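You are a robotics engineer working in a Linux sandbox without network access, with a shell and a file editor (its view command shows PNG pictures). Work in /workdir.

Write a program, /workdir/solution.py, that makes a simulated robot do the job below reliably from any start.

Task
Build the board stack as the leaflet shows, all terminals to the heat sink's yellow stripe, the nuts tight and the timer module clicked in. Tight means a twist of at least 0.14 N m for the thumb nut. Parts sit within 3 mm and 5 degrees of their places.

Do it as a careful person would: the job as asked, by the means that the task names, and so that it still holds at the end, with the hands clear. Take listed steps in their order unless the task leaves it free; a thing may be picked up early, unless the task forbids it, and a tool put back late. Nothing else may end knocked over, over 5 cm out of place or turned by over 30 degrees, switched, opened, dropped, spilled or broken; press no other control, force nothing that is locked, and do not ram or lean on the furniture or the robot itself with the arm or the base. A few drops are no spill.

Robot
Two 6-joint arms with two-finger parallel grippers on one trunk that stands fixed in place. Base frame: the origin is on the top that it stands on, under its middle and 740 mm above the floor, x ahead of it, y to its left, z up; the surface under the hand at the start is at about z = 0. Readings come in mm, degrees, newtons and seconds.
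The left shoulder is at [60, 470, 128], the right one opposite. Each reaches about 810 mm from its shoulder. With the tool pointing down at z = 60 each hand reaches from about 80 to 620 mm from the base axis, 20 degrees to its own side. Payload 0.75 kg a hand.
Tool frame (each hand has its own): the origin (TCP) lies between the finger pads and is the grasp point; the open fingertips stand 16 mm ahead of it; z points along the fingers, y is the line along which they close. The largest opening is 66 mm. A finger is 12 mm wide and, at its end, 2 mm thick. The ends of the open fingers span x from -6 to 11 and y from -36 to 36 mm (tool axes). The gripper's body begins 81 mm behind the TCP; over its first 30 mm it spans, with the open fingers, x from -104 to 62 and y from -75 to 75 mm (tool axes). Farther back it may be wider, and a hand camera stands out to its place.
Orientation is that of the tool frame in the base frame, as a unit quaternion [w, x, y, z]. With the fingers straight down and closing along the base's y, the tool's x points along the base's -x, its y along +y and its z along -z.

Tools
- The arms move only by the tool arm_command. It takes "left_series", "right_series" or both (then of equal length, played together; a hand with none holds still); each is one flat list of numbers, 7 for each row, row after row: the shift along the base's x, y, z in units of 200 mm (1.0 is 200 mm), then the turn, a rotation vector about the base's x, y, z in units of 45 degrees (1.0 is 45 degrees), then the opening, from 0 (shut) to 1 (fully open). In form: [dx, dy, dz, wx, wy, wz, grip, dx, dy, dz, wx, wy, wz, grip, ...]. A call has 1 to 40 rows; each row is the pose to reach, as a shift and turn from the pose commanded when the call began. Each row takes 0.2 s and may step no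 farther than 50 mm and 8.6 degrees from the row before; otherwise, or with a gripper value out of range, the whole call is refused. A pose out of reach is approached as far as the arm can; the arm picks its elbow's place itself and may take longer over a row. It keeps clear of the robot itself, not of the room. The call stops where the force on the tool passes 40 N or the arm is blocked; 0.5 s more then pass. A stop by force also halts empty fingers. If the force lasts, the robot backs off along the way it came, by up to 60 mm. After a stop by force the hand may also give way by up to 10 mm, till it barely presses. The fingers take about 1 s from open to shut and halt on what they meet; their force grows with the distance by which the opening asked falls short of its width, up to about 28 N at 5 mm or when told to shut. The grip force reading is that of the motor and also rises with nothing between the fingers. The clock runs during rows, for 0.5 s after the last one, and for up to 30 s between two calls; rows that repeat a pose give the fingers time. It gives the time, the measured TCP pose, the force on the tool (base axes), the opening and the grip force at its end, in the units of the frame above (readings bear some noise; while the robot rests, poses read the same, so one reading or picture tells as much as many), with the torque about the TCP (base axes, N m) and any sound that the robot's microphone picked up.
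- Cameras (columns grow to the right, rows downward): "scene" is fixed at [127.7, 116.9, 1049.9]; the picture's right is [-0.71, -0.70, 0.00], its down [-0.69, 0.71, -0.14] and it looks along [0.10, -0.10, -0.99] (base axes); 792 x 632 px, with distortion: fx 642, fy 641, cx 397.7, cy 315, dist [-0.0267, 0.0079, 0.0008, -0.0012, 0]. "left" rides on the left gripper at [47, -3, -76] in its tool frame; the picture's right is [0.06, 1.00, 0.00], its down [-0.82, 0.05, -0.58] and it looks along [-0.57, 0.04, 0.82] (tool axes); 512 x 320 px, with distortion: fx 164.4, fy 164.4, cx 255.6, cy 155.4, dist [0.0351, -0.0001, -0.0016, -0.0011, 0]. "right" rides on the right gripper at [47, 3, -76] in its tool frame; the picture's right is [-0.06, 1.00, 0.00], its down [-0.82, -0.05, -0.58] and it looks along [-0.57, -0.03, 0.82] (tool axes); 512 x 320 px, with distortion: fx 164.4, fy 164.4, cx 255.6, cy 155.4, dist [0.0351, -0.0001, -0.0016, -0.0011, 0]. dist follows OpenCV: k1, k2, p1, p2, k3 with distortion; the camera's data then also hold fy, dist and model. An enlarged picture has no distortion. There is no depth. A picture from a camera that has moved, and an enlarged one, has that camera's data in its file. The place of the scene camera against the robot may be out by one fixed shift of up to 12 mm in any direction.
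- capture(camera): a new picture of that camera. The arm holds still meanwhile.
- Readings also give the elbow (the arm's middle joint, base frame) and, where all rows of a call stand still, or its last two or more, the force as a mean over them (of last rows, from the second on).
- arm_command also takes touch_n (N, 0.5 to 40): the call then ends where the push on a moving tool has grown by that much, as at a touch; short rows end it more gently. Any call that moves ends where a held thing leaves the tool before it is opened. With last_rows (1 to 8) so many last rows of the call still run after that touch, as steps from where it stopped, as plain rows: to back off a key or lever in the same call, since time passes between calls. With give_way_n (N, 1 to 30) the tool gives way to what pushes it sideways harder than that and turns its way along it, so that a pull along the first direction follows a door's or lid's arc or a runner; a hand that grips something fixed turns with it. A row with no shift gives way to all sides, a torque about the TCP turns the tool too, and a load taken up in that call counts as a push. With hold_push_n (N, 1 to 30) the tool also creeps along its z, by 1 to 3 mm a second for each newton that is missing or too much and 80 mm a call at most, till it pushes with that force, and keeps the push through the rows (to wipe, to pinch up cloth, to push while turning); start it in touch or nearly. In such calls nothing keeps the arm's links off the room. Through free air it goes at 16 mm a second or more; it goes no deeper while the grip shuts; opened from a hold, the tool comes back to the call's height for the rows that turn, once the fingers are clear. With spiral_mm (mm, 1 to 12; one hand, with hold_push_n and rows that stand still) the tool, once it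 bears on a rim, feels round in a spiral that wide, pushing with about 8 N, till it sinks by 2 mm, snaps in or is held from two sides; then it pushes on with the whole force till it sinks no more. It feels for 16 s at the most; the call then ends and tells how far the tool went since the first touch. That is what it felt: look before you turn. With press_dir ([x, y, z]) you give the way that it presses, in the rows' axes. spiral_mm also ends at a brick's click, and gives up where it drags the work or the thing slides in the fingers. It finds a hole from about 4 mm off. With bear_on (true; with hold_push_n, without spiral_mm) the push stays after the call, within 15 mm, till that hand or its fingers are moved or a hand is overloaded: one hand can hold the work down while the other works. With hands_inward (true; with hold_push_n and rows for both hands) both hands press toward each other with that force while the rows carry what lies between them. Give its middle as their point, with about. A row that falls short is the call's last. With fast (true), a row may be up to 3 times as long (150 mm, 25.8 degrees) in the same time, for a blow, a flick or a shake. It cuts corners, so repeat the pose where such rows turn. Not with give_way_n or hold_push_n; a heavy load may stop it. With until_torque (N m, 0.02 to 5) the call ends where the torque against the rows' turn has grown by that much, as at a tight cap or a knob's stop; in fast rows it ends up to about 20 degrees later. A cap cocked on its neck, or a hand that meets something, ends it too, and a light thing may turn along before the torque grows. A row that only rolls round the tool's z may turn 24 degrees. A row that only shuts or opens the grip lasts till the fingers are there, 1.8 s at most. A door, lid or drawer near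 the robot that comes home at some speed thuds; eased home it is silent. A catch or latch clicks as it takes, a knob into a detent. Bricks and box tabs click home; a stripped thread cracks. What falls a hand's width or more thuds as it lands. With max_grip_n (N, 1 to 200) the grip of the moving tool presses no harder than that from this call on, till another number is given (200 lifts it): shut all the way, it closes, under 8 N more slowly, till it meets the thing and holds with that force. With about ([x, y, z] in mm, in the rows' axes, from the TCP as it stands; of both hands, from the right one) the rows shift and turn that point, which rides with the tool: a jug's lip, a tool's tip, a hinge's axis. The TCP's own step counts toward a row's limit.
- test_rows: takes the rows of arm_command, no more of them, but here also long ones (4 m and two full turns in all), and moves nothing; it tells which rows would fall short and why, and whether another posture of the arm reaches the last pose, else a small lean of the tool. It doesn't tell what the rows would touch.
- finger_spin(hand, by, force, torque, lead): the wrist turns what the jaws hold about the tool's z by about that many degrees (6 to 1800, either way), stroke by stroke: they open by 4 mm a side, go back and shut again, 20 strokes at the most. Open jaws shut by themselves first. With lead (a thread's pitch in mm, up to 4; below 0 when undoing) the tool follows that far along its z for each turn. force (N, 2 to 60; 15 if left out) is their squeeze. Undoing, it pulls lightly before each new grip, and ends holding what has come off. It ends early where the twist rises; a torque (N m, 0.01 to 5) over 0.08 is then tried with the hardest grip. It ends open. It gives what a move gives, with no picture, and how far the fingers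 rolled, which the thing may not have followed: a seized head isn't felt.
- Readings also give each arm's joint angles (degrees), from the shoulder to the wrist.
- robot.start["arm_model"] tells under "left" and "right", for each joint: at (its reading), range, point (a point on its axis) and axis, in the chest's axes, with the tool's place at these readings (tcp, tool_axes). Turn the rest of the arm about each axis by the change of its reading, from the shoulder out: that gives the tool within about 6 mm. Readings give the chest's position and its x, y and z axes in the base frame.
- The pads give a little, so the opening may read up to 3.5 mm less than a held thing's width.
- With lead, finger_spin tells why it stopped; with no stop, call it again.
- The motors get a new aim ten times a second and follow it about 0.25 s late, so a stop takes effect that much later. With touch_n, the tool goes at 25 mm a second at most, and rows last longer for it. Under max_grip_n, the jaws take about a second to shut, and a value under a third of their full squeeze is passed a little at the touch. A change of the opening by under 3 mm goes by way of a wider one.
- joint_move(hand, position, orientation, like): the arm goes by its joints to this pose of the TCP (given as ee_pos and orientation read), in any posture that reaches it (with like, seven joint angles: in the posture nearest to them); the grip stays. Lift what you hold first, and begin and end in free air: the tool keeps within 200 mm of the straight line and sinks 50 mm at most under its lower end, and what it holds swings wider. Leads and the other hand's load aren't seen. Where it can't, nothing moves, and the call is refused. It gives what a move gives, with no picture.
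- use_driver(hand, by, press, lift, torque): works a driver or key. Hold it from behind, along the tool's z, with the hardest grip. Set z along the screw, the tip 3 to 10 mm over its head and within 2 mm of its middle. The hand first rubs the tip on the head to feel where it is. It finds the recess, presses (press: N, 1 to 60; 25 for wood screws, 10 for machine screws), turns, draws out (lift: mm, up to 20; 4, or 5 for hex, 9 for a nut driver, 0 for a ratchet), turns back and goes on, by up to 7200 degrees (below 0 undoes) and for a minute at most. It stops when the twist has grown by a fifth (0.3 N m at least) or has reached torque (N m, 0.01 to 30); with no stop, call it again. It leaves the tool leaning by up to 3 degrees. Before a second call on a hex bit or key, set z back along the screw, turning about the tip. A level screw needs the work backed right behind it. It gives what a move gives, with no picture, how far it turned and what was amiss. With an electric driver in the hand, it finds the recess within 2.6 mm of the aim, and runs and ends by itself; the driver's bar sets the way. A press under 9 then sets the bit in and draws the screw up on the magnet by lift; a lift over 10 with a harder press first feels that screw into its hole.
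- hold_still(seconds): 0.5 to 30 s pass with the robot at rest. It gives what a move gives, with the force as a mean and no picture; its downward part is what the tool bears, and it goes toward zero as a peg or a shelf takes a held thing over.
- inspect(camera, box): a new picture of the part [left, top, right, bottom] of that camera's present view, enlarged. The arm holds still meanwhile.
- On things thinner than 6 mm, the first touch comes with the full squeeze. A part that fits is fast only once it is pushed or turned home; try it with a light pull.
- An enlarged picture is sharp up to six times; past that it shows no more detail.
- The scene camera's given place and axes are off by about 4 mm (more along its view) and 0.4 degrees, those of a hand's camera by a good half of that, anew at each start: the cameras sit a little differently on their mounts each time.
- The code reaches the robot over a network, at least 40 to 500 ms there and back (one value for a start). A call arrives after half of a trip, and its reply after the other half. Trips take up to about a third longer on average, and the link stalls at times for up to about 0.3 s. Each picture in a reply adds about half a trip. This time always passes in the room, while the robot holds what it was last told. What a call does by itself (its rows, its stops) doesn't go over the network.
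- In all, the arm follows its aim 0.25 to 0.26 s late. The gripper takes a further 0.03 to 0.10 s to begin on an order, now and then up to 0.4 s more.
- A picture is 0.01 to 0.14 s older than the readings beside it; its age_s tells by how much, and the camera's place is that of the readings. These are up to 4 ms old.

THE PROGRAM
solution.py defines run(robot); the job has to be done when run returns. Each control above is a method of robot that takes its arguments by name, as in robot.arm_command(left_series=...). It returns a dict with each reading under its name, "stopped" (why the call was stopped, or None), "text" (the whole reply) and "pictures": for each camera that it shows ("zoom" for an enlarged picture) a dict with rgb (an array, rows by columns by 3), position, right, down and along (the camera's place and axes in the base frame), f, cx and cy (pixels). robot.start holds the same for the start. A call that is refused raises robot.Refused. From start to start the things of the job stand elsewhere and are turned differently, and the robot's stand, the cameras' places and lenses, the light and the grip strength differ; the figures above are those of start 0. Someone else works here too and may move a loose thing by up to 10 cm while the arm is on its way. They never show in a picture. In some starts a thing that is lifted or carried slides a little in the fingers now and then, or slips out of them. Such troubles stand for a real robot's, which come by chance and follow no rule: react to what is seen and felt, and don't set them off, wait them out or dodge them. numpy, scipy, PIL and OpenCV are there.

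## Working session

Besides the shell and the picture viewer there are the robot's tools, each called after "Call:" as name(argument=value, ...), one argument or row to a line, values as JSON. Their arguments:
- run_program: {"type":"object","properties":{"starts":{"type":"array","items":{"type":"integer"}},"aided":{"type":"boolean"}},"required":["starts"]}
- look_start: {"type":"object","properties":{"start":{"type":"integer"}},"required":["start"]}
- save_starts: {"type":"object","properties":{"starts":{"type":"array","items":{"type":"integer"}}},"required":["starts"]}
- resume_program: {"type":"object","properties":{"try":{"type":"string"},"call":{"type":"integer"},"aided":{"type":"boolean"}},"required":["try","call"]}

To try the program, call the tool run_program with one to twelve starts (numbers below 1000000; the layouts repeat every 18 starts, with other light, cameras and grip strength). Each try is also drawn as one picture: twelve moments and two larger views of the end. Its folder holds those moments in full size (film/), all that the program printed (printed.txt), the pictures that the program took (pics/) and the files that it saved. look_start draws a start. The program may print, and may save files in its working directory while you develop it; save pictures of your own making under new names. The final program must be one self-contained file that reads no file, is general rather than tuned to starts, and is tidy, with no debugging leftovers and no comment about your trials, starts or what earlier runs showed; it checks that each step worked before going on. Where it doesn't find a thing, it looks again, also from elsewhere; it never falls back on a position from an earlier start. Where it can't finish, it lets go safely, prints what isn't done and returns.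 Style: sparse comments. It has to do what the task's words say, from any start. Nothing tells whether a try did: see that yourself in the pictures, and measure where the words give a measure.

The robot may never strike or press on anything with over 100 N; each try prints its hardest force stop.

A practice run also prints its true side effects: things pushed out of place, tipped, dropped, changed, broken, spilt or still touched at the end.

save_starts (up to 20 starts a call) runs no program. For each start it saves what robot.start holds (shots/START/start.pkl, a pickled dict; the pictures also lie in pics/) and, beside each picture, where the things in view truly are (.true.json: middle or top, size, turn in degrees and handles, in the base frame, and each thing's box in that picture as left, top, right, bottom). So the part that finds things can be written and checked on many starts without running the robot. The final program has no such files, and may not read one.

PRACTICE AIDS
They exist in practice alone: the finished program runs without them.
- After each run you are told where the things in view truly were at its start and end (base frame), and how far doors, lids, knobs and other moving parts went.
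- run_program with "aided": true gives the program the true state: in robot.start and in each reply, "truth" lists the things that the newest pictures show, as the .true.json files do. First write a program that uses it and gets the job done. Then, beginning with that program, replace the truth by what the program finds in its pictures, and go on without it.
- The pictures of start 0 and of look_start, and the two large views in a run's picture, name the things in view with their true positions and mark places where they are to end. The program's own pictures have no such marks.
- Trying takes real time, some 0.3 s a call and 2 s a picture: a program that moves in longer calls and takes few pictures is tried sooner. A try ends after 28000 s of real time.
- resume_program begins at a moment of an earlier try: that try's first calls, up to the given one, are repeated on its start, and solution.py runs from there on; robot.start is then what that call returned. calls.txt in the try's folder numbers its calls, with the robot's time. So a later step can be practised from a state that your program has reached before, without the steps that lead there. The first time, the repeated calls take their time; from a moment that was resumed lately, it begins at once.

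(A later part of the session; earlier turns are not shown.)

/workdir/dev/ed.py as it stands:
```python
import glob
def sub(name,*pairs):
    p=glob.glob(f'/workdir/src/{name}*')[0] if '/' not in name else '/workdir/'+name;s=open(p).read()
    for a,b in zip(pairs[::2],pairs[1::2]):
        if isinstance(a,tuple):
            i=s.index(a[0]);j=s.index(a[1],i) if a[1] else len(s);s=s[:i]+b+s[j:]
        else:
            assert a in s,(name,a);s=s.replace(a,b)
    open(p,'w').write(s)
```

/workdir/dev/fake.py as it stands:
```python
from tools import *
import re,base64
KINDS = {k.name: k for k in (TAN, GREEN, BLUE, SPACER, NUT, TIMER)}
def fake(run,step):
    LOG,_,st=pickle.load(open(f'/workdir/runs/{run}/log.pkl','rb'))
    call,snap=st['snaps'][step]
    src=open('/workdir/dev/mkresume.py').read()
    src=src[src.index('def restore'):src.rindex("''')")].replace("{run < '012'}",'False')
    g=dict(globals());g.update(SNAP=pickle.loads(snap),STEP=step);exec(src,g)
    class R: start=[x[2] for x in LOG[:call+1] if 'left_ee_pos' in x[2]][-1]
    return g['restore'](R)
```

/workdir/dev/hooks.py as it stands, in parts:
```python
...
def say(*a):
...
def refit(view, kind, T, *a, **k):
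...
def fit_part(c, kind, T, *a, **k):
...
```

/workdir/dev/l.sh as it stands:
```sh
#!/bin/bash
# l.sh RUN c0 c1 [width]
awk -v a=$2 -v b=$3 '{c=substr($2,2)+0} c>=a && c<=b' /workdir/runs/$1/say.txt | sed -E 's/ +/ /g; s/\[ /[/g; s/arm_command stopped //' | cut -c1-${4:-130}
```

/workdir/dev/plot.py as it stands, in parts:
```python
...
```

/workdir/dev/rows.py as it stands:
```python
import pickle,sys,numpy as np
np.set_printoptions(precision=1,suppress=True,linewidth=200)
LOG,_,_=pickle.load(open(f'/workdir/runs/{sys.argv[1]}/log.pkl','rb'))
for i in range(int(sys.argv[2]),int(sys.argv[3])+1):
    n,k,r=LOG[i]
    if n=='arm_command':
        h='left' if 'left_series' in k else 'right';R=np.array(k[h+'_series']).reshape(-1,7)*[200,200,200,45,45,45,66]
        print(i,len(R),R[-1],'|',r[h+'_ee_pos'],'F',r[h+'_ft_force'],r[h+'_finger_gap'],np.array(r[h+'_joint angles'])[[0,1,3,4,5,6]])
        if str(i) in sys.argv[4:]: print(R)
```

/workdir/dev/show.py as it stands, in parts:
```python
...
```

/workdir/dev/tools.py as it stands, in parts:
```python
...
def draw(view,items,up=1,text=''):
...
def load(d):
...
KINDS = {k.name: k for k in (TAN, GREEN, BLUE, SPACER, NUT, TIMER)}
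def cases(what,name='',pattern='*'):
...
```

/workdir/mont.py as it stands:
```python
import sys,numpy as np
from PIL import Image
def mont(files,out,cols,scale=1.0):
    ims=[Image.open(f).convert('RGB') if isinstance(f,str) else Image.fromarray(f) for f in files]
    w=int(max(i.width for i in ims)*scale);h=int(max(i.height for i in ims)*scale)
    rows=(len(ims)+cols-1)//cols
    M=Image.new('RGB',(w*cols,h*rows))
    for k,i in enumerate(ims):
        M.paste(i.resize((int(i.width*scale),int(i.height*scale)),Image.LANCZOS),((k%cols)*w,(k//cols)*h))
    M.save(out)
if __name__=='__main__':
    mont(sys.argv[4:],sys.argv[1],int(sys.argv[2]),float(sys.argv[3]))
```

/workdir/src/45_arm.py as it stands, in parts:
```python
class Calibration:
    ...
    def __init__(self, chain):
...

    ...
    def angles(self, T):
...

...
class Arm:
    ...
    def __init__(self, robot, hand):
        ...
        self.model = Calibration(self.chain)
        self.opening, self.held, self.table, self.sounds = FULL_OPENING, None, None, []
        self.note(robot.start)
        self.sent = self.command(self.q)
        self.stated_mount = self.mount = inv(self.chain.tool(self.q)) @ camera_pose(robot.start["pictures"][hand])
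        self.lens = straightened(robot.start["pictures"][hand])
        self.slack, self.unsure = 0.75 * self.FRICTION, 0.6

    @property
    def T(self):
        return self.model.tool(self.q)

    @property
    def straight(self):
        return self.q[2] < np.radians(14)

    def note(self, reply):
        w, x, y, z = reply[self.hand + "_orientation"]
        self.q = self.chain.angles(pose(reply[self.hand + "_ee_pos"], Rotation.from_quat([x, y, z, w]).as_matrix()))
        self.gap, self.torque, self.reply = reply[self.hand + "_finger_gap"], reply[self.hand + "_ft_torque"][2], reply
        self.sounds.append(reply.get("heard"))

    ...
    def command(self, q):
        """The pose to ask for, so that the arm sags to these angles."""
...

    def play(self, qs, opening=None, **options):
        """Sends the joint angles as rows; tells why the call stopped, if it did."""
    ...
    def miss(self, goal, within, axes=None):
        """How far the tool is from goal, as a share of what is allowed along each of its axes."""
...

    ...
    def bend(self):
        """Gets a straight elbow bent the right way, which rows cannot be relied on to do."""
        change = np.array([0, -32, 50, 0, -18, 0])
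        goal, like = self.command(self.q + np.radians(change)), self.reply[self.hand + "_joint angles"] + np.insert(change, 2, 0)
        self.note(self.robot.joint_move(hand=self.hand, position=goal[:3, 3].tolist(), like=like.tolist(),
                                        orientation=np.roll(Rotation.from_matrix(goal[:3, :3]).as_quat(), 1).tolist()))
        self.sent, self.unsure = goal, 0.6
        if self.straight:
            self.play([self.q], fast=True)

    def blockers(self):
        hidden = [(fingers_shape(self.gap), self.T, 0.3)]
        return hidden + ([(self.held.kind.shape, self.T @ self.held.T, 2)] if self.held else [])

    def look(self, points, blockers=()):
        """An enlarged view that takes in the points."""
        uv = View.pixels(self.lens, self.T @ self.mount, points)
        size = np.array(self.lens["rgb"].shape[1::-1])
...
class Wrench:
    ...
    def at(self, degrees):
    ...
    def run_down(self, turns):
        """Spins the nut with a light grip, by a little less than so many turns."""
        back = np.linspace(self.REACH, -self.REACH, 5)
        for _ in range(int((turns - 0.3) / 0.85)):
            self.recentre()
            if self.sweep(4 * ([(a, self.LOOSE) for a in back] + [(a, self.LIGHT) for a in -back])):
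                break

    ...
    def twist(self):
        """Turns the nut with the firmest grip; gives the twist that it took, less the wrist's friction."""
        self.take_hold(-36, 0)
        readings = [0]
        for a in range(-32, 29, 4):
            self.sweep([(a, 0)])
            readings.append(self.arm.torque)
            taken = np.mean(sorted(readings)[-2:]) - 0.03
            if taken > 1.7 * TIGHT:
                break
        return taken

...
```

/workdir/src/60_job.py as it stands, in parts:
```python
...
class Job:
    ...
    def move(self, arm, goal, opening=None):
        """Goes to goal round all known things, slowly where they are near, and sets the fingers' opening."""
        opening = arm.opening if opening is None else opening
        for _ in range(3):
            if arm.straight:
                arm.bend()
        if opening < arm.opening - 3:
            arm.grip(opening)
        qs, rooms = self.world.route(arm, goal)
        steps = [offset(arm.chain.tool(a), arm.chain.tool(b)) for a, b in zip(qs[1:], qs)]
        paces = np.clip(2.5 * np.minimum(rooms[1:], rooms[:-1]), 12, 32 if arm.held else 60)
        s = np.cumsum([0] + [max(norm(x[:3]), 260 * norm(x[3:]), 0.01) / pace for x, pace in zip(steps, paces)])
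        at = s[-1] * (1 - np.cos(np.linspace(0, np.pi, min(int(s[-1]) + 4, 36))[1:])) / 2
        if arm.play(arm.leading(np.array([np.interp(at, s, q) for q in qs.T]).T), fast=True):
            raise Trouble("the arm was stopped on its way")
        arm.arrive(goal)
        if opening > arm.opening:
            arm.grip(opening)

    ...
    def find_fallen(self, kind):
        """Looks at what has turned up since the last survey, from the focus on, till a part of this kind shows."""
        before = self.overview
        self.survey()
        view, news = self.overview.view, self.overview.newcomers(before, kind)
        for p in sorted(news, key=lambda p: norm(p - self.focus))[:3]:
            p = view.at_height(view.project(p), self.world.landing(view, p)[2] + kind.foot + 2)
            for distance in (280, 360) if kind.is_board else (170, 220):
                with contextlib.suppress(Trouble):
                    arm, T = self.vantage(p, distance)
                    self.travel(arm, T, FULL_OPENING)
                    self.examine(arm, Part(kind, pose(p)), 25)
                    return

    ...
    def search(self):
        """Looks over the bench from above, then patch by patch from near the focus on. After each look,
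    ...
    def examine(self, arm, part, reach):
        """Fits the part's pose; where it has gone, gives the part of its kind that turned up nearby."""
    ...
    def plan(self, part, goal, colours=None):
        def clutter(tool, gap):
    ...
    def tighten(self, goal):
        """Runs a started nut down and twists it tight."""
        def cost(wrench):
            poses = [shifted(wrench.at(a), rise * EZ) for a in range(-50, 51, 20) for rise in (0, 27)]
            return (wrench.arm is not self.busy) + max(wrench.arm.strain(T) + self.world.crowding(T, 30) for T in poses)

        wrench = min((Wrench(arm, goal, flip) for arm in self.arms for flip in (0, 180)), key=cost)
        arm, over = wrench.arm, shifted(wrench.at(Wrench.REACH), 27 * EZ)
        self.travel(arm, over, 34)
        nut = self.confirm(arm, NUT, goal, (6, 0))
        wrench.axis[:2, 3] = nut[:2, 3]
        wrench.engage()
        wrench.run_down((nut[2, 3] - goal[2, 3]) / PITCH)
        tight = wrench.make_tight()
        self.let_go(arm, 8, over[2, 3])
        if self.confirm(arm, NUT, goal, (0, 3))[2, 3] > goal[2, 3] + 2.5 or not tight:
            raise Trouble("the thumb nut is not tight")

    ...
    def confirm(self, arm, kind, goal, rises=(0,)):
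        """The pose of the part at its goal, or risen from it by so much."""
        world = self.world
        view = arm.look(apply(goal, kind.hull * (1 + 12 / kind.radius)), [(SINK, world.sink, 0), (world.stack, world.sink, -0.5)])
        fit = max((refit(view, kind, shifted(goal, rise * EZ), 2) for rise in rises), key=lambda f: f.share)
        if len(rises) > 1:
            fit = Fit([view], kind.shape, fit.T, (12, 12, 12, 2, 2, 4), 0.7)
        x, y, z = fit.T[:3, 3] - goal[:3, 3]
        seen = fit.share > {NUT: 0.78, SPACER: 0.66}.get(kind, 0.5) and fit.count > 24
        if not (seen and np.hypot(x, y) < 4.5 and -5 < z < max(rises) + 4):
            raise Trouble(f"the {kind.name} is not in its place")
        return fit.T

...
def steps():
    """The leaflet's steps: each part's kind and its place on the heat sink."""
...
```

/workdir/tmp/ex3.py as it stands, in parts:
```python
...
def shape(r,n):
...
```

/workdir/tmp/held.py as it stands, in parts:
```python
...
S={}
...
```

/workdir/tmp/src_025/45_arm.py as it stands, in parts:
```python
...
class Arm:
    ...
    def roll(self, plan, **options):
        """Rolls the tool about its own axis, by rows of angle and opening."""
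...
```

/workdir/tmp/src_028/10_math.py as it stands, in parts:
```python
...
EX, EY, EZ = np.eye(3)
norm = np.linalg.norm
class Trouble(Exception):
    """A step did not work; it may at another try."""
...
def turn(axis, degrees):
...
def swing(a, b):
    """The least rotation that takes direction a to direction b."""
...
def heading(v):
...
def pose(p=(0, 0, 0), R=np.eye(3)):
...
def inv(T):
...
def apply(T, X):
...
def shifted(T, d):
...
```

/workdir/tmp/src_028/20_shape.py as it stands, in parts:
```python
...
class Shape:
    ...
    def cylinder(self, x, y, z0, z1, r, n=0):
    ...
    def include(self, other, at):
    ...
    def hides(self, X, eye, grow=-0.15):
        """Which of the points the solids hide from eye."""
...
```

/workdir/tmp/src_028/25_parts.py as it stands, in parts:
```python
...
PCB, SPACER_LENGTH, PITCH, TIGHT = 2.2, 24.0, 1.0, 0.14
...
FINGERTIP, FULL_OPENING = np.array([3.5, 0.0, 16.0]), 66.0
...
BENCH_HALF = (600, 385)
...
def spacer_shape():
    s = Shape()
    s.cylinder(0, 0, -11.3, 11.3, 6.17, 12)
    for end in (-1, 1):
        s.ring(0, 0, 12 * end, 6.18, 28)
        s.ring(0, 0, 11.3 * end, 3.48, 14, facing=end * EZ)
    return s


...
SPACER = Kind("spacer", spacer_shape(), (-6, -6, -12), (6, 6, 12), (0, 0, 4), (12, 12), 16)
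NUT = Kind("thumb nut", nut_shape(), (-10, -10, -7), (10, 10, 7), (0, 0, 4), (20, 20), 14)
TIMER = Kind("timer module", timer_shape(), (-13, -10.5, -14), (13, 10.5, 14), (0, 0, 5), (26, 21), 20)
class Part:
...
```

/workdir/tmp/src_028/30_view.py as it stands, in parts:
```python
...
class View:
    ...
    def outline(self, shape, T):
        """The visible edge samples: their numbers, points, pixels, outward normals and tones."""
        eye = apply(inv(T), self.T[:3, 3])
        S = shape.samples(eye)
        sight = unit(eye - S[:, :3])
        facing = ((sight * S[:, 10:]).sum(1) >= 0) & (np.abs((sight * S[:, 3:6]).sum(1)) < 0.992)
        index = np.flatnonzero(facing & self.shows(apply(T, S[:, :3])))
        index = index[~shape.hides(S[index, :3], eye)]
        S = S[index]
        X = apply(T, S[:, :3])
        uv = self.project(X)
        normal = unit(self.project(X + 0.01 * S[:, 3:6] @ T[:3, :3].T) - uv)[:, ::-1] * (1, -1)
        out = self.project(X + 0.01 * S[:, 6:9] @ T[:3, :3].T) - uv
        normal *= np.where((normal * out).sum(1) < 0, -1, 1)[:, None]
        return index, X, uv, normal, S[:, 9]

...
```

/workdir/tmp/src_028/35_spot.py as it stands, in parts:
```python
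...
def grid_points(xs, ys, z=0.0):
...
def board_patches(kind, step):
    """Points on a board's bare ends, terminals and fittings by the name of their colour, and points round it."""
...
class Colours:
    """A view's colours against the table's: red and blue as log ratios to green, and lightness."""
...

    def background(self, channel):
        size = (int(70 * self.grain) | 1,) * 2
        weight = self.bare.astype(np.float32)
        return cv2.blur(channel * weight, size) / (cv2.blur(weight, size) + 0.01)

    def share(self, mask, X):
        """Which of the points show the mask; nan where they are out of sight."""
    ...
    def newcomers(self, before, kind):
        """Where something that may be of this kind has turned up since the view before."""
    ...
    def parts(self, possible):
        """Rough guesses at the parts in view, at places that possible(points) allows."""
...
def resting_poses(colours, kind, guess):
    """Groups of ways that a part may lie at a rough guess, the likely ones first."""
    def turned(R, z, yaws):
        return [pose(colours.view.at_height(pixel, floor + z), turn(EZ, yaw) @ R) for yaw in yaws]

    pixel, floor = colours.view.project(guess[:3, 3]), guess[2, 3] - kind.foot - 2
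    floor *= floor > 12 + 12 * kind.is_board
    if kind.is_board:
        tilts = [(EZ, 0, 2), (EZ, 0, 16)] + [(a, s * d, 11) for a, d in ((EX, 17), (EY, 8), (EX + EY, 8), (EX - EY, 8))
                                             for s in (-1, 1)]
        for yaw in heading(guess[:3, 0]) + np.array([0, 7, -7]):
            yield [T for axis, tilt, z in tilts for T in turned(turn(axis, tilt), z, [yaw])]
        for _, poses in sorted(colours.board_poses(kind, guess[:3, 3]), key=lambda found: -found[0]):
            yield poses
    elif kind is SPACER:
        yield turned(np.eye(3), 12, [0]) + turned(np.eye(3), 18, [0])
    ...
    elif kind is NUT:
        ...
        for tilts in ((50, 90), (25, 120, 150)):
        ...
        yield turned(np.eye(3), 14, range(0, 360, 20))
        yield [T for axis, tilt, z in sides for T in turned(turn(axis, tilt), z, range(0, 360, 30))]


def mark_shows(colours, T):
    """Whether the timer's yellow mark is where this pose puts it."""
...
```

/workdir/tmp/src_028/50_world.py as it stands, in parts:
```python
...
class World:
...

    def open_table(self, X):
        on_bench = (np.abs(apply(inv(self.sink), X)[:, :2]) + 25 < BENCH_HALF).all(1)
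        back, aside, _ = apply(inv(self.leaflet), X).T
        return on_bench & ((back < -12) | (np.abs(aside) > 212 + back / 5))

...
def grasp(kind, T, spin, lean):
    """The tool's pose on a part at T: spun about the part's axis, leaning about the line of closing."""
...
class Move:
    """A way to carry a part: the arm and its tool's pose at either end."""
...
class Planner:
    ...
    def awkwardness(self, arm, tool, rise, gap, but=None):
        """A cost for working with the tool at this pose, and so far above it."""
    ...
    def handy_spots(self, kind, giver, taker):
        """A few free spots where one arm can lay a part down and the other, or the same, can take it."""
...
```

```bash
cd /workdir; dev/l.sh 030_start43 858 892 170 | grep -v "grip"; python3 dev/show.py 0.8 3 030_start43 73 77 220 224 030_start41 722 724 030_start45 699 030_start21 53r 030_start39 729
```

```text
1505.5 c858 glide [-0. 0.8 -1.8 -0.3 0.2 0.1] F [-0.3, 0.2, -3.3] gap 30.20
1505.5 c859 confirmed [-0.44 0.82 5.52 0.32 0.36 0. ] 1.00/104
1509.8 c861 move right [239. -37. 138.] [-1.02 0.43 -1.61 0.21 0.22 0.24]
1509.8 c862 confirmed [-1.65 -0.21 6.57 -0.25 0.56 -0. ] 0.99/101 0.99/95
1512.5 c863 settle [-0.1 0.6 0.1 0.1 0. -0.2] elbow 61
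1513.9 c864 glide [0.1 -0.2 0.1 0.3 -0.2 0.6] F [0.9, 1.0, 3.4] gap 33.50
1516.3 c865 settle [-0.7 0.1 0.2 0.2 0. 0.1] elbow 64
1527.1 c866 sweep 40 [5.2 1.1 14.1] 44 Tz 0.01 gap 18.90 TRUTH thumb nut [235.0, -24.0, 98.0] yaw -93.0 tilt 0
1537.9 c867 sweep 40 [6.5 0.7 13.8] 44 Tz 0.01 gap 18.80 TRUTH thumb nut [235.0, -24.0, 98.0] yaw -27.0 tilt 0
1549.4 c869 sweep 40 [5.6 1. 13.4] 44 Tz 0.00 gap 19.40 TRUTH thumb nut [235.0, -24.0, 97.0] yaw 14.0 tilt 0
1552.8 c871 settle [0.1 0. 0.7 0.1 -0.1 0.2] elbow 64
1564.0 c872 sweep 40 [5.6 0.9 13.8] 44 Tz 0.02 gap 18.60 TRUTH thumb nut [235.0, -24.0, 96.0] yaw 93.0 tilt 0
1567.3 c874 settle [-0.5 0.2 0.7 0.2 0.1 0. ] elbow 64
1577.9 c875 sweep 40 [5.9 0.9 13.4] 44 Tz -0.02 gap 18.90 TRUTH thumb nut [235.0, -24.0, 95.0] yaw 179.0 tilt 0
1581.2 c877 settle [-0.7 0.6 0.3 0.2 0.1 -0.1] elbow 64
1592.0 c878 sweep 40 [5.6 1.1 13.1] 44 Tz 0.00 gap 19.50 TRUTH thumb nut [235.0, -24.0, 94.0] yaw -134.0 tilt 0
1595.4 c880 settle [-0.6 0.7 -0.2 0.2 0.1 -0. ] elbow 64
1606.1 c881 STOPPED in row 40 (right hand): the held thing left the tool; the commanded pose is now the measured one
1606.1 c881 TROUBLE Trouble('the fingers lost the thumb nut') 
1609.8 c884 glide [-1.3 -2.2 -4.7 -1.3 0.3 4.3] F [0.3, 0.0, -3.7] gap 29.60
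1612.2 c886 move right [239. -37. 138.] [-2.87 -0.69 -5.2 -0.65 0.61 -0.09]
1612.2 c887 TROUBLE Trouble('the thumb nut is not in its place') 0.98/102 0.43/40
1616.0 c890 glide [0.2 -0.6 -3.9 -0.3 -0.1 0. ] F [-0.7, 0.2, -2.8] gap 46.70
1618.2 c892 move right [239. -37. 138.] [-0.17 -1.04 -2.85 -0.46 0.07 0.12]
```

View /workdir/tmp/a.png

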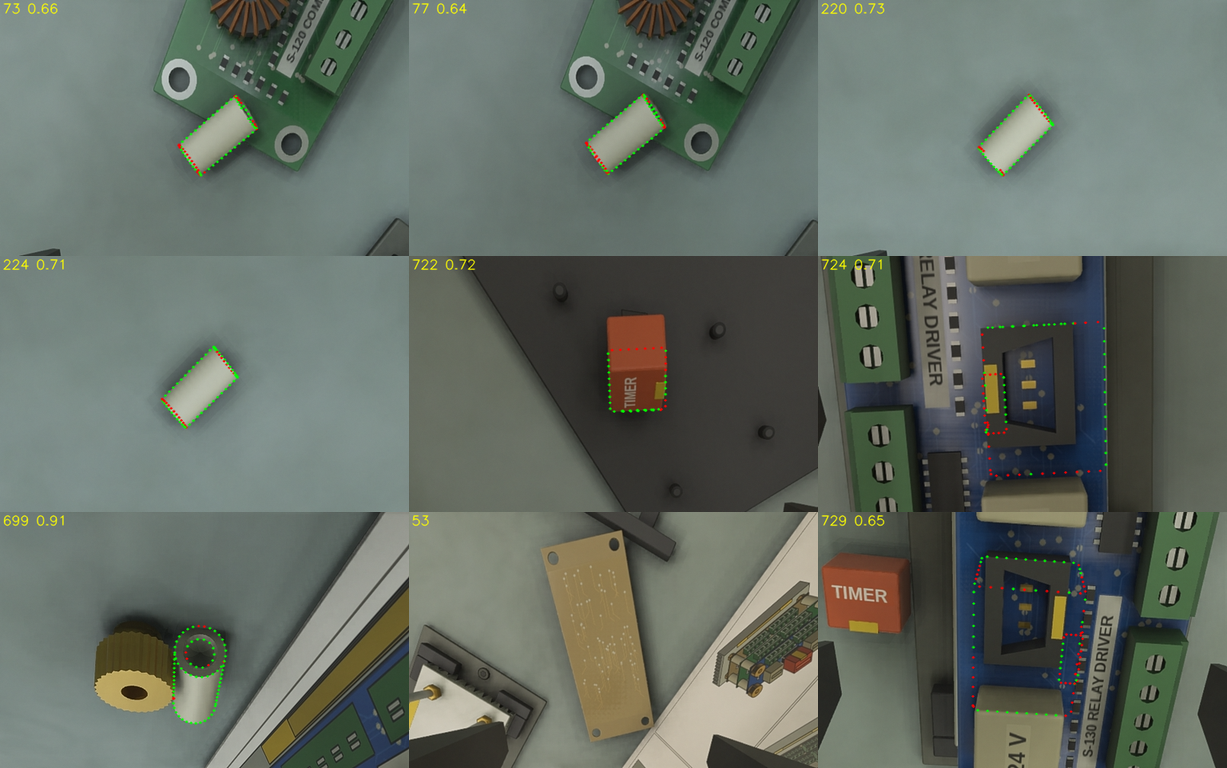

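```bash
cd /workdir; cat > tmp/w.py <<'E'
import glob,re,numpy as np,sys
np.set_printoptions(precision=2,suppress=True,linewidth=200)
A=[];B=[];H=[];N=[]
for f in sorted(glob.glob(sys.argv[1]+'/say.txt')):
    n=0;last=None;first=None
    for l in open(f):
        if ' confirmed ' in l: last=np.array(l[l.index('[')+1:l.index(']')].split(),float)
        if ' STEP ' in l: n=0;strokes=0
        m=re.search(r'sweep (\d+) \[([^\]]*)\] (-?\d+)',l)
        if m:
            p=np.array(m[2].split(),float)
            if m[1]=='40':
                A.append(p)
                if n==0: first=last[2]
                n+=1
            elif m[1]=='6': strokes+=1; B.append(p)
        if ' twist ' in l and n: H.append((first,n,strokes));n=0
for X in A,B,H: print(len(X));print(np.percentile(X,[0,2,10,50,90,98,100],axis=0).T)
H=np.array(H)
for n in range(3,9):
    m=H[:,1]==n
    if m.any(): print(n,m.sum(),np.bincount(H[m,2].astype(int)))
E
python3 tmp/w.py 'runs/0[23][680]*'; python3 dev/rows.py 030_start43 881 882 | head -20; python3 - <<'E'
import pickle
LOG,V,st=pickle.load(open('/workdir/runs/030_start43/log.pkl','rb'))
print(LOG[881][2]['text'][:900])
E
```

```text
665
[[ 1.   1.8  2.4  3.6  4.9  5.8  7.4]
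 [-2.  -1.5 -1.   0.   1.   1.4  2.6]
 [ 9.6 10.7 11.6 12.7 13.7 14.4 15.6]]
314
[[ 0.6   1.63  2.3   3.2   4.9   5.75  8.2 ]
 [-2.   -1.47 -1.    0.1   1.1   2.1   2.9 ]
 [ 9.9  10.33 11.6  12.5  13.4  13.87 15.9 ]]
101
[[ 5.04  5.27  5.58  6.26  6.95  7.37  7.74]
 [ 5.    5.    6.    7.    7.    8.    8.  ]
 [ 1.    1.    1.    2.    7.   13.   15.  ]]
5 5 [0 0 0 0 0 0 1 4]
6 45 [ 0  1  6 16 15  2  1  0  0  0  0  0  0  2  1  1]
7 44 [ 0 40  1  0  0  0  0  0  0  0  0  3]
8 7 [0 6 0 0 0 0 0 1]
881 40 [ 0.1 -0.1  0.  -0.1  0.  -0.9 17.5] | [239.4, -20.7, 116.2] F [1.5, 8.0, -3.2] 11.9 [66.5 25.8 75.1  4.3 77.7  9.8]
t: 1606.1
left_ee_pos: [304.8, 436.5, 209.1]
left_orientation: [0.007, 0.105, 0.994, 0.019]
left_ft_force: [0.7, 0.4, 0.3]
left_ft_torque: [0.05, 0.02, -0.02]
left_finger_gap: 32.5
left_gripper_force: 0.1
left_joint angles: [9.6, -21.5, 0.0, 115.4, -2.2, 85.5, -2.4]
left_elbow: [4.7, 475.5, 428.3]
right_ee_pos: [239.4, -20.7, 116.2]
right_orientation: [-0.013, -0.468, 0.883, 0.036]
right_ft_force: [1.5, 8.0, -3.2]
right_ft_torque: [-0.24, 0.08, -0.99]
right_finger_gap: 11.9
right_gripper_force: 14.5
right_joint angles: [66.5, 25.8, 0.0, 75.1, 4.3, 77.7, 9.8]
right_elbow: [131.9, -302.2, 370.5]
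right joints allow a turn about the tool's z of: [170.0, -180.0]
chest position: [0.1, 0.0, 128.1]
chest axes: [[1.0, 0.0, 0.0], [0.0, 1.0, 0.0], [0.0, 0.0, 1.0]]
stopped in row 40 (right hand): the held thing left the tool; the commanded pose is now the measured one
```

```bash
cd /workdir; cat dev/mkset.py tmp/cf.py tmp/held.py; ls tmp/sets | tr '\n' ' '; du -sh tmp/sets
```

```text
import sys,re; sys.path.insert(0,'/workdir/dev')
from tools import *
for d in sorted(glob.glob(f'/workdir/runs/{sys.argv[1]}*')):
    run=d.split('/')[-1];LOG,VIEWS,st=pickle.load(open(d+'/log.pkl','rb'));L=open(d+'/say.txt').read().split('\n');out=[]
    for m in VIEWS:
        c=m['call'];F=[f for f in st['fits'] if f[0]==c]
        if not F: continue
        ls=' '.join(l for l in L if f' c{c} ' in l)
        what='held' if ' held ' in ls or 'does not sit' in ls else 'exam' if ' saw' in ls else 'pin' if 'pinpoint' in ls else 'confirm'
        f=max(F,key=lambda f:f[3]);pic=dict(LOG[c][2]['pictures']['zoom']);pic['rgb']=cv2.imencode('.webp',np.asarray(pic['rgb']),[cv2.IMWRITE_WEBP_QUALITY,101])[1]
        name='stacking board' if 'board' in f[1] else f[1]
        th=[t for t in LOG[c][2].get('truth',[]) if t['name']==name and norm(t['centre']-f[2][:3,3])<30]
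        out.append(dict(run=run,call=c,what=what,pic=pic,m=m,sink=st['sink'],name=f[1],T=f[2],share=f[3],truth=th and min(th,key=lambda t:norm(t['centre']-f[2][:3,3]))))
    os.makedirs('/workdir/tmp/sets',exist_ok=True);pickle.dump(out,open(f'/workdir/tmp/sets/{run}.pkl','wb'))
import sys; sys.path.insert(0,'dev')
from tools import *
# confirm on studs: true ones, and one level higher (empty) 
S=list(steps())
class A:
    def look(s,p,b): s.v.blockers=[s.v.blockers[0],*b]; return s.v
class J: pass
R={}
for name in ('spacer','nut'):
  for c in cases('confirm',name):
    kind=KINDS[c['name']]
    at=apply(inv(c['sink']),c['T'][:3,3])
    n=min(range(16),key=lambda i:norm(np.array(S[i][1])-at)+99*(S[i][0] is not kind))
    j=J();j.world=J();j.world.sink=c['sink'];j.world.stack=Shape()
    for k,a in S[:n]: j.world.stack.include(k.shape,a)
    a=A();a.v=c['view']
    tests=[('true',kind,S[n][1],(6,0) if kind is NUT else (0,))]
    if n in (1,3,6,8,11,13): tests.append(('empty',kind,S[n+1][1],(6,) if kind is NUT else (0,)))
    if n<5: tests.append(('above',kind,S[n+5][1],(0,)))
    if n<10: tests.append(('nonut',NUT,S[11+(n-1)%5][1],(6,)))
    for what,k,p,rises in tests:
        goal=c['sink']@pose(p)
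        v=a.look(None,[(SINK,c['sink'],0),(j.world.stack,c['sink'],-.5)])
        f=max((refit(v,k,shifted(goal,r*EZ),2) for r in rises),key=lambda f:f.share)
        try: Job.confirm(j,a,k,goal,rises); ok=1
        except Trouble: ok=0
        R.setdefault((name,what),[]).append((f.share,f.count,ok))
        if ok!=(what=='true'): print(c['run'],c['call'],name,what,round(f.share,2),f.count,offset(f.T,goal)[:3])
for k,v in R.items(): print(k,len(v),np.percentile(v,[0,5,50,95,100],axis=0).T.round(2).tolist())
import sys; sys.path.insert(0,'dev')
from tools import *
rng=np.random.default_rng(0)
class A:
    def look(s,p): return s.v
class J: pass
S={}
for c in cases('held',sys.argv[1]):
    if c['run']=='025_start22' and c['call']>104 or not c['truth']: continue
    kind=KINDS[c['name']]
    for swing_ in (0,rng.choice([-25,-12,12,25])):
        a=A();a.T=c['m']['tool'];a.v=c['view'];pv=pose(apply(c['m']['held'][1],kind.grip))
        a.held=Part(kind,pv@pose(R=turn(EY,swing_))@inv(pv)@c['m']['held'][1]);j=J();j.world=J();j.world.sink=c['sink']
        try:
            Job.check_hold(j,a);T=a.T@a.held.T;t=angle(T[:3,2],EZ);f=Fit([a.v],kind.shape,T,[1]*6,0.3)
            tt=c['truth'].get('tilt') or 0
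            if kind is SPACER: t,tt=min(t,180-t),min(tt,180-tt)
            e=abs(t-tt);s=f.share
        except Trouble: e,s=99,0
        S.setdefault((swing_!=0,c['T'][2,3]>100),[]).append((e,s))
        if e>3 or s<0.7: print(c['run'],c['call'],swing_,round(e,1),round(s,2),c['truth']['centre'],c['truth'].get('tilt'))
for k,v in S.items(): print(k,len(v),np.percentile(np.array(v)[:,0],[50,90,100]),np.percentile(np.array(v)[:,1],[0,5,50]))
025_start18.pkl 025_start19.pkl 025_start21.pkl 025_start22.pkl 025_start24.pkl 025_start25.pkl 025_start26.pkl 025_start29.pkl 025_start31.pkl 025_start32.pkl 025_start33.pkl 025_start35.pkl 026_start17.pkl 026_start21.pkl 026_start22.pkl 026_start23.pkl 026_start25.pkl 026_start27.pkl 026_start28.pkl 026_start30.pkl 026_start31.pkl 026_start33.pkl 026_start34.pkl 026_start35.pkl 226M	tmp/sets
```

```bash
cd /workdir; python3 dev/mkset.py 028 & python3 dev/mkset.py 030; wait; cat > tmp/t4.py <<'E'
import sys; sys.path.insert(0,'dev')
from tools import *
R={}
for c in cases('confirm',''):
    kind=KINDS[c['name']]
    col=Colours(c['view'],c['m']['table'])
    if kind.is_board: X=board_patches(kind,4)[0][kind]
    elif kind is TIMER: X=grid_points(np.linspace(-10,10,6),np.linspace(-5,8,5),13.7)
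    else: X=np.array([turn(EZ,a)@(0.38*kind.widths[0],0,kind.top) for a in range(0,360,20)])
    s=col.share(col.masks[kind],apply(c['T'],X))
    t=c['truth'];ok=bool(t) and abs(t['centre'][2]-c['T'][2,3]-7*kind.is_board)<8
    R.setdefault((kind.name,ok),[]).append((c['share'],np.nanmean(s) if np.isfinite(s).any() else -1,np.isfinite(s).mean()))
for k,v in sorted(R.items()): print(k,len(v),np.percentile(v,[0,5,50,95,100],axis=0).T.round(2).tolist())
E
python3 tmp/t4.py
```

```text
('blue board', np.False_) 3 [[0.29, 0.29, 0.32, 0.37, 0.38], [0.0, 0.0, 0.0, 0.0, 0.0], [0.74, 0.75, 0.87, 0.88, 0.88]]
('blue board', np.True_) 35 [[0.85, 0.92, 0.95, 0.98, 0.99], [0.43, 0.51, 0.61, 0.74, 0.76], [0.53, 0.54, 0.72, 0.9, 0.9]]
('green board', np.False_) 17 [[0.3, 0.31, 0.37, 0.53, 0.54], [0.0, 0.0, 0.0, 0.01, 0.03], [0.54, 0.65, 0.88, 0.92, 0.92]]
('green board', np.True_) 37 [[0.31, 0.75, 0.95, 0.98, 0.99], [0.37, 0.4, 0.65, 0.76, 0.85], [0.45, 0.53, 0.82, 0.93, 1.0]]
('spacer', False) 27 [[0.22, 0.23, 0.34, 0.51, 0.84], [0.0, 0.0, 0.31, 0.88, 0.92], [0.44, 0.46, 0.72, 0.72, 0.72]]
('spacer', np.True_) 299 [[0.76, 0.82, 0.89, 0.97, 0.99], [0.71, 1.0, 1.0, 1.0, 1.0], [0.44, 0.66, 0.72, 0.73, 1.0]]
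('tan board', False) 6 [[0.16, 0.17, 0.27, 0.3, 0.3], [0.03, 0.03, 0.04, 0.07, 0.07], [0.82, 0.84, 0.89, 0.92, 0.93]]
('tan board', np.True_) 39 [[0.88, 0.9, 0.95, 0.99, 1.0], [0.61, 0.62, 0.74, 0.8, 0.84], [0.42, 0.44, 0.84, 0.9, 0.91]]
('thumb nut', False) 33 [[0.19, 0.21, 0.3, 0.44, 0.44], [0.0, 0.0, 0.0, 0.0, 0.0], [1.0, 1.0, 1.0, 1.0, 1.0]]
('thumb nut', np.True_) 418 [[0.25, 0.96, 0.99, 1.0, 1.0], [0.0, 1.0, 1.0, 1.0, 1.0], [1.0, 1.0, 1.0, 1.0, 1.0]]
('timer module', False) 5 [[0.55, 0.57, 0.65, 0.71, 0.71], [0.0, 0.0, 0.0, 0.0, 0.0], [1.0, 1.0, 1.0, 1.0, 1.0]]
('timer module', np.True_) 27 [[0.87, 0.88, 0.93, 0.95, 0.95], [0.8, 0.8, 0.83, 0.9, 0.9], [1.0, 1.0, 1.0, 1.0, 1.0]]
```

```bash
cd /workdir; python3 tmp/ex.py spacer > tmp/ex_before.txt & (python3 tmp/held.py spacer > tmp/held_before.txt); wait; tail -3 tmp/ex_before.txt; wc -l tmp/ex_before.txt; tail -4 tmp/held_before.txt; cat > tmp/e.py <<'E'
import sys; sys.path.insert(0,'dev')
from ed import sub
sub('35','''    def background(self''','''    def matches(self, kind, T):
        """Whether the top of a part at T shows in its own colour."""
        X = board_patches(kind, 7)[0][kind] if kind.is_board else kind.hull * (0.75, 0.75, 0) + kind.top * EZ
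        seen = self.share(self.masks[kind], apply(T, X))
        return np.nansum(seen) > 0.2 * np.isfinite(seen).sum()

    def background(self''',
'''        yield [T for axis, tilt, z in sides for T in turned(turn(axis, tilt), z, range(0, 360, 30))]
''','''        yield [T for axis, tilt, z in sides for T in turned(turn(axis, tilt), z, range(0, 360, 30))]
        for tilt in (25, 55, 120):
            yield [T for axis in (EX, -EX, EY, -EY) for T in turned(turn(axis, tilt), 17, range(0, 360, 30))]
''')
sub('60','''seen = fit.share > {NUT: 0.78, SPACER: 0.66}.get(kind, 0.5) and fit.count > 24''',
'''seen = fit.share > (0.78 if kind is NUT else 0.66) and fit.count > 24 and Colours(view, arm.table).matches(kind, fit.T)''',
'''        view, news = self.overview.view, self.overview.newcomers(before, kind)
''','''        view, news = self.overview.view, filter(self.world.on_bench, self.overview.newcomers(before, kind))
''',
'''                    self.examine(arm, Part(kind, pose(p)), 25)
''','''                    self.world.parts = [other for other in self.world.parts if other.kind is not kind or norm(other.p - p) > 18]
                    self.world.parts.append(Part(kind, pose(p)))
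                    self.examine(arm, self.world.parts[-1], 25)
                    self.last_try = None
''',
('''        for _ in range(3):
            if arm.straight:''','''        if opening < arm.opening - 3'''),'''        arm.bend()
''',
"wrench.run_down((nut[2, 3] - goal[2, 3]) / PITCH)","wrench.run_down(min(nut[2, 3] - goal[2, 3], 6) / PITCH)")
sub('50',('''    def open_table''','''        back, aside'''),'''    def on_bench(self, X):
        return (np.abs(apply(inv(self.sink), X)[..., :2]) + 25 < BENCH_HALF).all(-1)

    def open_table(self, X):
''',"return on_bench & (","return self.on_bench(X) & (")
sub('45',('''    @property
    def straight''','''    def note'''),'',
('''        change = np.array([0, -32''','''    def blockers'''),'''        change = np.array([0, -32, 50, 0, -18, 0])
        for attempt in range(12):
            if self.q[2] > np.radians(14):
                return
            if attempt:
                self.play([self.q], fast=True)
            goal = self.command(self.q + np.radians(change))
            like = self.reply[self.hand + "_joint angles"] + np.insert(change, 2, 0)
            quaternion = np.roll(Rotation.from_matrix(goal[:3, :3]).as_quat(), 1)
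            self.note(self.robot.joint_move(hand=self.hand, position=goal[:3, 3].tolist(),
                                            orientation=quaternion.tolist(), like=like.tolist()))
            self.sent, self.unsure = goal, 0.6
        raise Trouble("the elbow will not bend")

''',
'''by a little less than so many turns."""''','''stopping well short of so many turns."""''',
"int((turns - 0.3) / 0.85)","int((turns - 1.2) / 0.9)",
"if taken > 1.7 * TIGHT:","if taken > 1.7 * TIGHT or self.arm.miss(self.at(a), (3.5, 3.5, 5)) > 1:")
sub('25',"s.cylinder(0, 0, -11.3, 11.3, 6.17, 12)","s.cylinder(0, 0, -12, 12, 6.17, 12)")
sub('30',"index = index[~shape.hides(S[index, :3], eye)]","index = index[~shape.hides(S[index, :3] + 0.7 * S[index, 10:] * EZ, eye)]")
E
python3 tmp/e.py;  python3 tmp/ex.py spacer > tmp/ex_after.txt & (python3 tmp/held.py spacer > tmp/held_after.txt); wait; tail -22 tmp/ex_after.txt; wc -l tmp/ex_after.txt; tail -4 tmp/held_after.txt;
```

```text
Still running in the background as job /tmp/bash_jobs.1000/12a5b6bf8763 (pid 4287).
```

```bash
cat /tmp/bash_jobs.1000/12a5b6bf8763/stdout /tmp/bash_jobs.1000/12a5b6bf8763/stderr; cd /workdir; grep -c True tmp/ex_before.txt tmp/ex_after.txt;  grep -c False tmp/ex_before.txt tmp/ex_after.txt
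```

```text
 [0.59 0.84 0.96 1.   1.  ]]
False 25 [[0.   0.   0.   0.92 0.98]
 [0.   0.   0.06 0.92 0.99]]
17 tmp/ex_before.txt
(False, np.True_) 305 [0.31 0.54 4.17] [0.72 0.87 0.95]
(np.True_, np.True_) 305 [ 0.31  0.55 99.  ] [0.   0.86 0.95]
(False, np.False_) 301 [0.25 0.62 3.48] [0.69 0.82 0.92]
(np.True_, np.False_) 301 [ 0.26  0.64 99.  ] [0.   0.79 0.92]
026_start23 123 True 0 0.7 0.72 [ 268. -107.    5.] None 90
028_start23 195 True 0.59 0.93 0.93 [ 268. -107.    6.] 90 90
028_start38 136 False 0.75 0.75 0.75 [ 449. -409.    4.] 90 []
030_start41 126 True 0 0.74 0.74 [ 262. -116.    5.] None 90
030_start45 133 True 0.98 1.0 0.98 [ 381. -145.   12.] 0 90
030_start45 141 True 0.91 0.91 0.91 [ 381. -145.   12.] 0 90
030_start45 145 True 0.95 0.94 0.95 [ 381. -145.   12.] 0 90
030_start45 323 False 0.99 0.99 0.96 [ 456. -332.   11.] 0 []
030_start45 327 False 0.99 0.99 0.99 [ 456. -332.   12.] 0 []
True 657 [[0.   0.87 0.96 1.   1.  ]
 [0.7  0.87 0.96 1.   1.  ]]
False 25 [[0.   0.   0.   0.94 0.99]
 [0.   0.   0.05 0.94 0.99]]
13 tmp/ex_after.txt
(False, np.True_) 305 [0.31 0.54 7.16] [0.74 0.87 0.95]
(np.True_, np.True_) 305 [ 0.31  0.54 99.  ] [0.   0.87 0.95]
(False, np.False_) 301 [0.25 0.62 3.52] [0.69 0.83 0.92]
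(np.True_, np.False_) 301 [ 0.26  0.65 27.03] [0.57 0.8  0.91]
tmp/ex_before.txt:11
tmp/ex_after.txt:7
tmp/ex_before.txt:4
tmp/ex_after.txt:4
```

```bash
cd /workdir; cat > tmp/t5.py <<'E'
import sys; sys.path.insert(0,'dev')
from tools import *
out=[c for c in cases('exam','spacer') if abs(c['T'][2,2])<0.5 and c['share']>0.5]
for c in out: del c['view']
pickle.dump(out,open('tmp/sets/lying.set','wb'));print(len(out))
E
python3 tmp/t5.py; mkdir -p tmp/sets/x; mv tmp/sets/lying.set tmp/sets/x/lying.pkl; cat > tmp/t6.py <<'E'
import sys; sys.path.insert(0,'dev')
from tools import *
rng=np.random.default_rng(0);ims=[];S=[]
for c in cases('exam','spacer','x/lying'):
    col=Colours(c['view'],c['m']['table'])
    fs=[fit_part(col,SPACER,shifted(c['T'],np.r_[rng.normal(0,2,2),0])) for _ in range(2)]
    g=refit(c['view'],SPACER,c['T'],3,0.4);s=[round(f.share,2) if f else 0 for f in fs];S.append((*s,g.share))
    if min(s)<0.76: print(c['run'],c['call'],s,round(g.share,2),g.T[:3,3]);ims.append(draw(c['view'],[(SPACER.shape,g.T)],1,str(c['call'])))
print(np.percentile(S,[0,10,50,90],axis=0).T)
if ims: mont(ims[:9],'tmp/a.png',3,0.9)
E
python3 tmp/t6.py
```

```text
56
026_start23 123 [0, 0.72] 0.7 [ 268.15 -107.21    5.16]
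028_start23 195 [0.93, 0.57] 0.93 [ 267.8  -106.87    5.59]
028_start38 136 [0.75, 0.75] 0.75 [ 449.3  -408.41    4.25]
030_start41 126 [0.74, 0.74] 0.74 [ 262.32 -116.15    5.43]
[[0.   0.78 0.89 0.96]
 [0.57 0.77 0.89 0.95]
 [0.7  0.77 0.89 0.96]]
```

View /workdir/tmp/a.png

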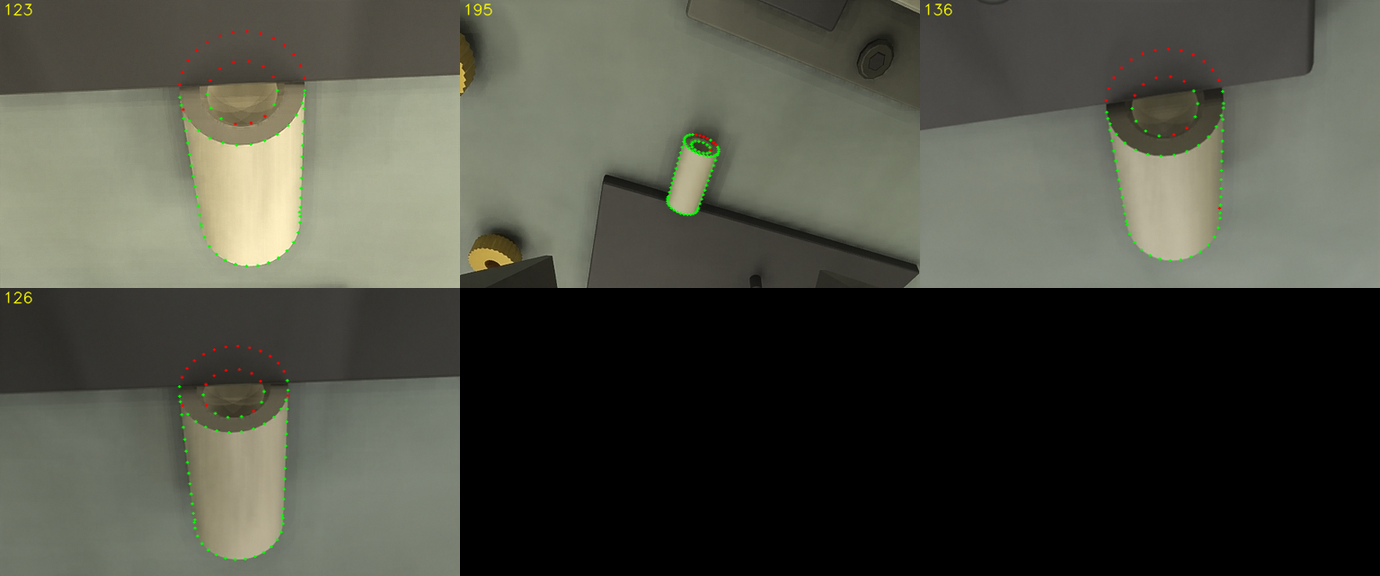

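```bash
cd /workdir; cat > tmp/e.py <<'E'
import sys; sys.path.insert(0,'dev')
from ed import sub
sub('35',"turned(turn(EY, 90), z, range(0, 180, 20))","turned(turn(EY, 90), z, range(0, 180, 12))")
sub('50',('''    def __init__(self, cost=np.inf''','''class Planner'''),'''    def __init__(self, cost=np.inf, arm=None, pick=None, put=None, width=0, stopover=False):
        self.cost, self.arm, self.pick, self.put, self.width, self.stopover = cost, arm, pick, put, width, stopover

    def __lt__(self, other):
        return self.cost < other.cost


''',
'''    def refuge(self''','''    def by_the_ends(self, part, clutter):
        """The best way to take a part that has rolled against something by its ends, and lay it in the open."""
        kind, best = part.kind, Move()
        across, width = pose(part.p - 3 * EZ, turn(EZ, heading(part.T[:3, 2]) + 90)), kind.foot + kind.top
        for arm in self.arms:
            spots = list(self.handy_spots(kind, arm, arm))
            for spin, lean in itertools.product((0, 180), range(-30, 31, 10)):
                pick, gap = grasp(kind, across, spin, lean), width + kind.room
                cost = 25 + (lean / 16) ** 2 + self.awkwardness(arm, pick, 30, gap, part) + clutter(pick, gap)
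                for spot, yaw in itertools.product(spots, range(0, 360, 60)) if cost < best.cost else ():
                    put = pose(spot, turn(EZ, yaw)) @ shifted(pick, -part.p * (1, 1, 0))
                    best = min(best, Move(cost + self.awkwardness(arm, put, 20, gap), arm, pick, put, width, True))
        return best

    def refuge(self''',
'''                best = min(best, move, key=lambda m: m.cost)
''','''                best = min(best, move)
        if best.cost > 25 and part.kind.is_round and abs(part.T[2, 2]) < 0.3:
            best = min(best, self.by_the_ends(part, clutter))
''')
E
python3 tmp/e.py; cat > tmp/t7.py <<'E'
import sys,time; sys.path.insert(0,'dev')
from fake import *
j=fake('030_start45',9);LOG,V,st=load('030_start45')
T=[f for f in st['fits'] if f[0]==699][-1][2];p=Part(SPACER,T);j.world.parts.append(p)
print([(q.kind.name,q.p) for q in j.world.parts])
k,at=list(steps())[9];t=time.time();m=j.plan(p,j.world.sink@pose(at));print(m.cost,m.width,m.pick,m.put[:3,3],time.time()-t)
j=fake('030_start41',15);LOG,V,st=load('030_start41');arm=j.arms[1];arm.note(LOG[725][2]);k,at=list(steps())[15];goal=j.world.sink@pose(at);j.world.stack.include(k.shape,at)
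tool = pose(apply(goal, TIMER.top * EZ), swing(arm.T[:3, 2], -EZ) @ arm.T[:3, :3]) @ pose(-FINGERTIP)
print(np.degrees(arm.q),np.degrees(arm.model.angles(shifted(tool,25*EZ))),np.degrees(arm.chain.limits[5]),arm.gap)
E
python3 tmp/t7.py
```

```text
[('blue board', array([268., 288.,   9.])), ('timer module', array([150.4 ,  27.46,  16.  ])), ('thumb nut', array([410.69,  -0.35,   9.  ])), ('thumb nut', array([ 474.19, -100.05,    9.  ])), ('thumb nut', array([ 206.56, -373.37,    9.  ])), ('thumb nut', array([ 145.89, -176.8 ,    9.  ])), ('spacer', array([ 488.9 , -104.03,   14.  ])), ('spacer', array([ 490.7 , -105.51,    5.26]))]
27.30682532589348 24 [[  -0.93   -0.11    0.34  489.48]
 [  -0.11    0.99    0.04 -105.65]
 [  -0.34    0.     -0.94   17.28]
 [   0.      0.      0.      1.  ]] [ 420.73 -552.98   17.28] 1.6475772857666016
[ 58.77  42.86  51.24  11.62  69.43 145.93] [ 62.4   67.99  -0.01   0.6  112.59 152.06] [-174.96  175.04] 7.2
```

```bash
cd /workdir; dev/l.sh 030_start43 654 680 150 | grep -v "grip\|saw"; dev/l.sh 030_start41 596 612 150 | grep -v "saw"; python3 dev/show.py 0.8 3 030_start43 659 660r 664 030_start41 602 604 608
```

```text
1061.1 c654 examined [149.2 -21.4 7.1] yaw 30.0 tilt 0.2 0.98/102 TRUTH thumb nut [148.0, -6.0, 7.0] yaw -23.0 tilt 0
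1062.9 c655 glide [0.6 -0.9 1.3 0.1 0.1 0.1] F [0.0, -0.9, 2.4] gap 33.50
1065.3 c656 settle [-0.3 0.8 -0.7 0.2 -0. 0.1] elbow 69
1067.9 c658 glide [-0.9 0.6 -7. 1. 0.3 -0.2] F [0.1, -0.4, -3.4] gap 18.30
1073.5 c659 move left [239. 89. 158.] [0.1 -1.37 -1.68 -0.08 0.23 -0.07]
1073.5 c660 held [1.34 0.07 14.75] tilt 0.20 z 141.60 1.00/89 1.00/88 0.99/89 1.00/88 0.99/89
1073.5 c661 pinpoint [-0.84 0.42 -0. 0. 0. 0. ]
1076.6 c662 settle [0.9 -0.5 1.3 -0.4 -0.2 0.2] elbow 84
1078.2 c663 glide [-1.8 -3.2 9.8 -1.3 -0.3 -0. ] F [-1.8, 0.7, 18.7] gap 18.30
1078.2 c664 held [1.54 0.03 14.48] tilt 0.32 z 107.84 0.99/90 0.99/89 0.97/88 1.00/91 0.98/88
1078.2 c664 TROUBLE Trouble('something is on the stud') 
1081.4 c666 glide [-0.5 0.4 -3.8 0.4 0.1 0.1] F [0.1, -0.2, -3.2] gap 18.30
1085.4 c667 move left [483. 361. 51.] [0.23 1.6 -0.26 0.11 -0.04 -0.24]
1085.4 c668 held [1.48 0.02 14.51] tilt 0.28 z 36.64 1.00/90 1.00/91 0.99/89 1.00/90 0.99/90
1088.2 c669 settle [-0.3 1.5 0.6 -0. -0.2 0.1] elbow 87
1089.8 c670 glide [1. 0. 0.9 -0.1 -0.2 0.1] F [-1.7, 1.3, 6.7] gap 18.30
1092.8 c672 glide [-1. 0.2 -6.6 0.1 0.7 -0. ] F [0.0, 0.1, -3.4] gap 32.60
1096.4 c674 move left [239. 90. 144.] [-0.83 -1.21 0.17 -0.3 -0.03 0.19]
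1098.7 c676 move left [239. 90. 174.] [0.5 -0.35 -3.28 0.34 0.07 0.32]
1098.7 c677 plan thumb nut [485. 360. 7.] left 0.65 leans 0 0 [239. 90. 109.]
1101.3 c678 move left [486. 362. 77.] [-1.7 -0.3 0.1 0.1 0.15 -0. ]
1101.3 c679 examined [484.4 362.3 7.2] yaw -109.7 tilt 0.2 0.36/37 0.48/50 0.96/100 TRUTH thumb nut [483.0, 378.0, 7.0] yaw -164.0 tilt 0
1101.3 c679 plan thumb nut [484. 362. 7.] left 0.56 leans 0 0 [239. 90. 109.]
1033.7 c596 held [1.52 -0.15 14.17] tilt 0.49 z 98.28 0.85/79 0.87/80 0.85/79 0.87/80 0.74/70
1038.0 c597 roll [279.91 -37.98 108.93] Tz -0.04 gap 18.50 TRUTH thumb nut [285.0, -23.0, 100.0] yaw -59.0 tilt 179
1038.0 c598 held [1.38 -0.17 14.43] tilt 0.58 z 94.09 0.84/77 0.87/80 0.83/77 0.77/72 0.82/77 
1039.8 c599 grip 30.50 -> 30.70 0.10
1041.0 c600 glide [-0.2 -0.6 -4.9 -0.6 0.3 -0. ] F [-0.2, -0.2, -2.5] gap 30.70
1044.9 c603 grip 66.00 -> 65.80 0.10
1044.9 c603 move right [280. -39. 144.] [0.69 1.32 -3.87 0.07 -0.3 0.25]
1047.2 c605 move right [280. -39. 174.] [0.5 0.09 -2.72 -0.38 -0. -0.16]
1051.8 c607 move right [280. -39. 174.] [-0.33 0.57 0.19 0.22 0.1 -0.09]
1051.8 c608 TROUBLE Slip('the thumb nut has fallen') 0.50/52 0.54/56 0.64/66 0.60/62
1057.5 c610 move right [305. -418. 210.] [0.33 -1.45 3.87 0.19 -0.58 0.27]
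1057.5 c611 SCENE
1057.5 c611 newcomers thumb nut [364. 33.]
1062.5 c612 move right [237. -44. 187.] [0.56 -0.9 -0.03 0.11 -0.08 -0.02]
```

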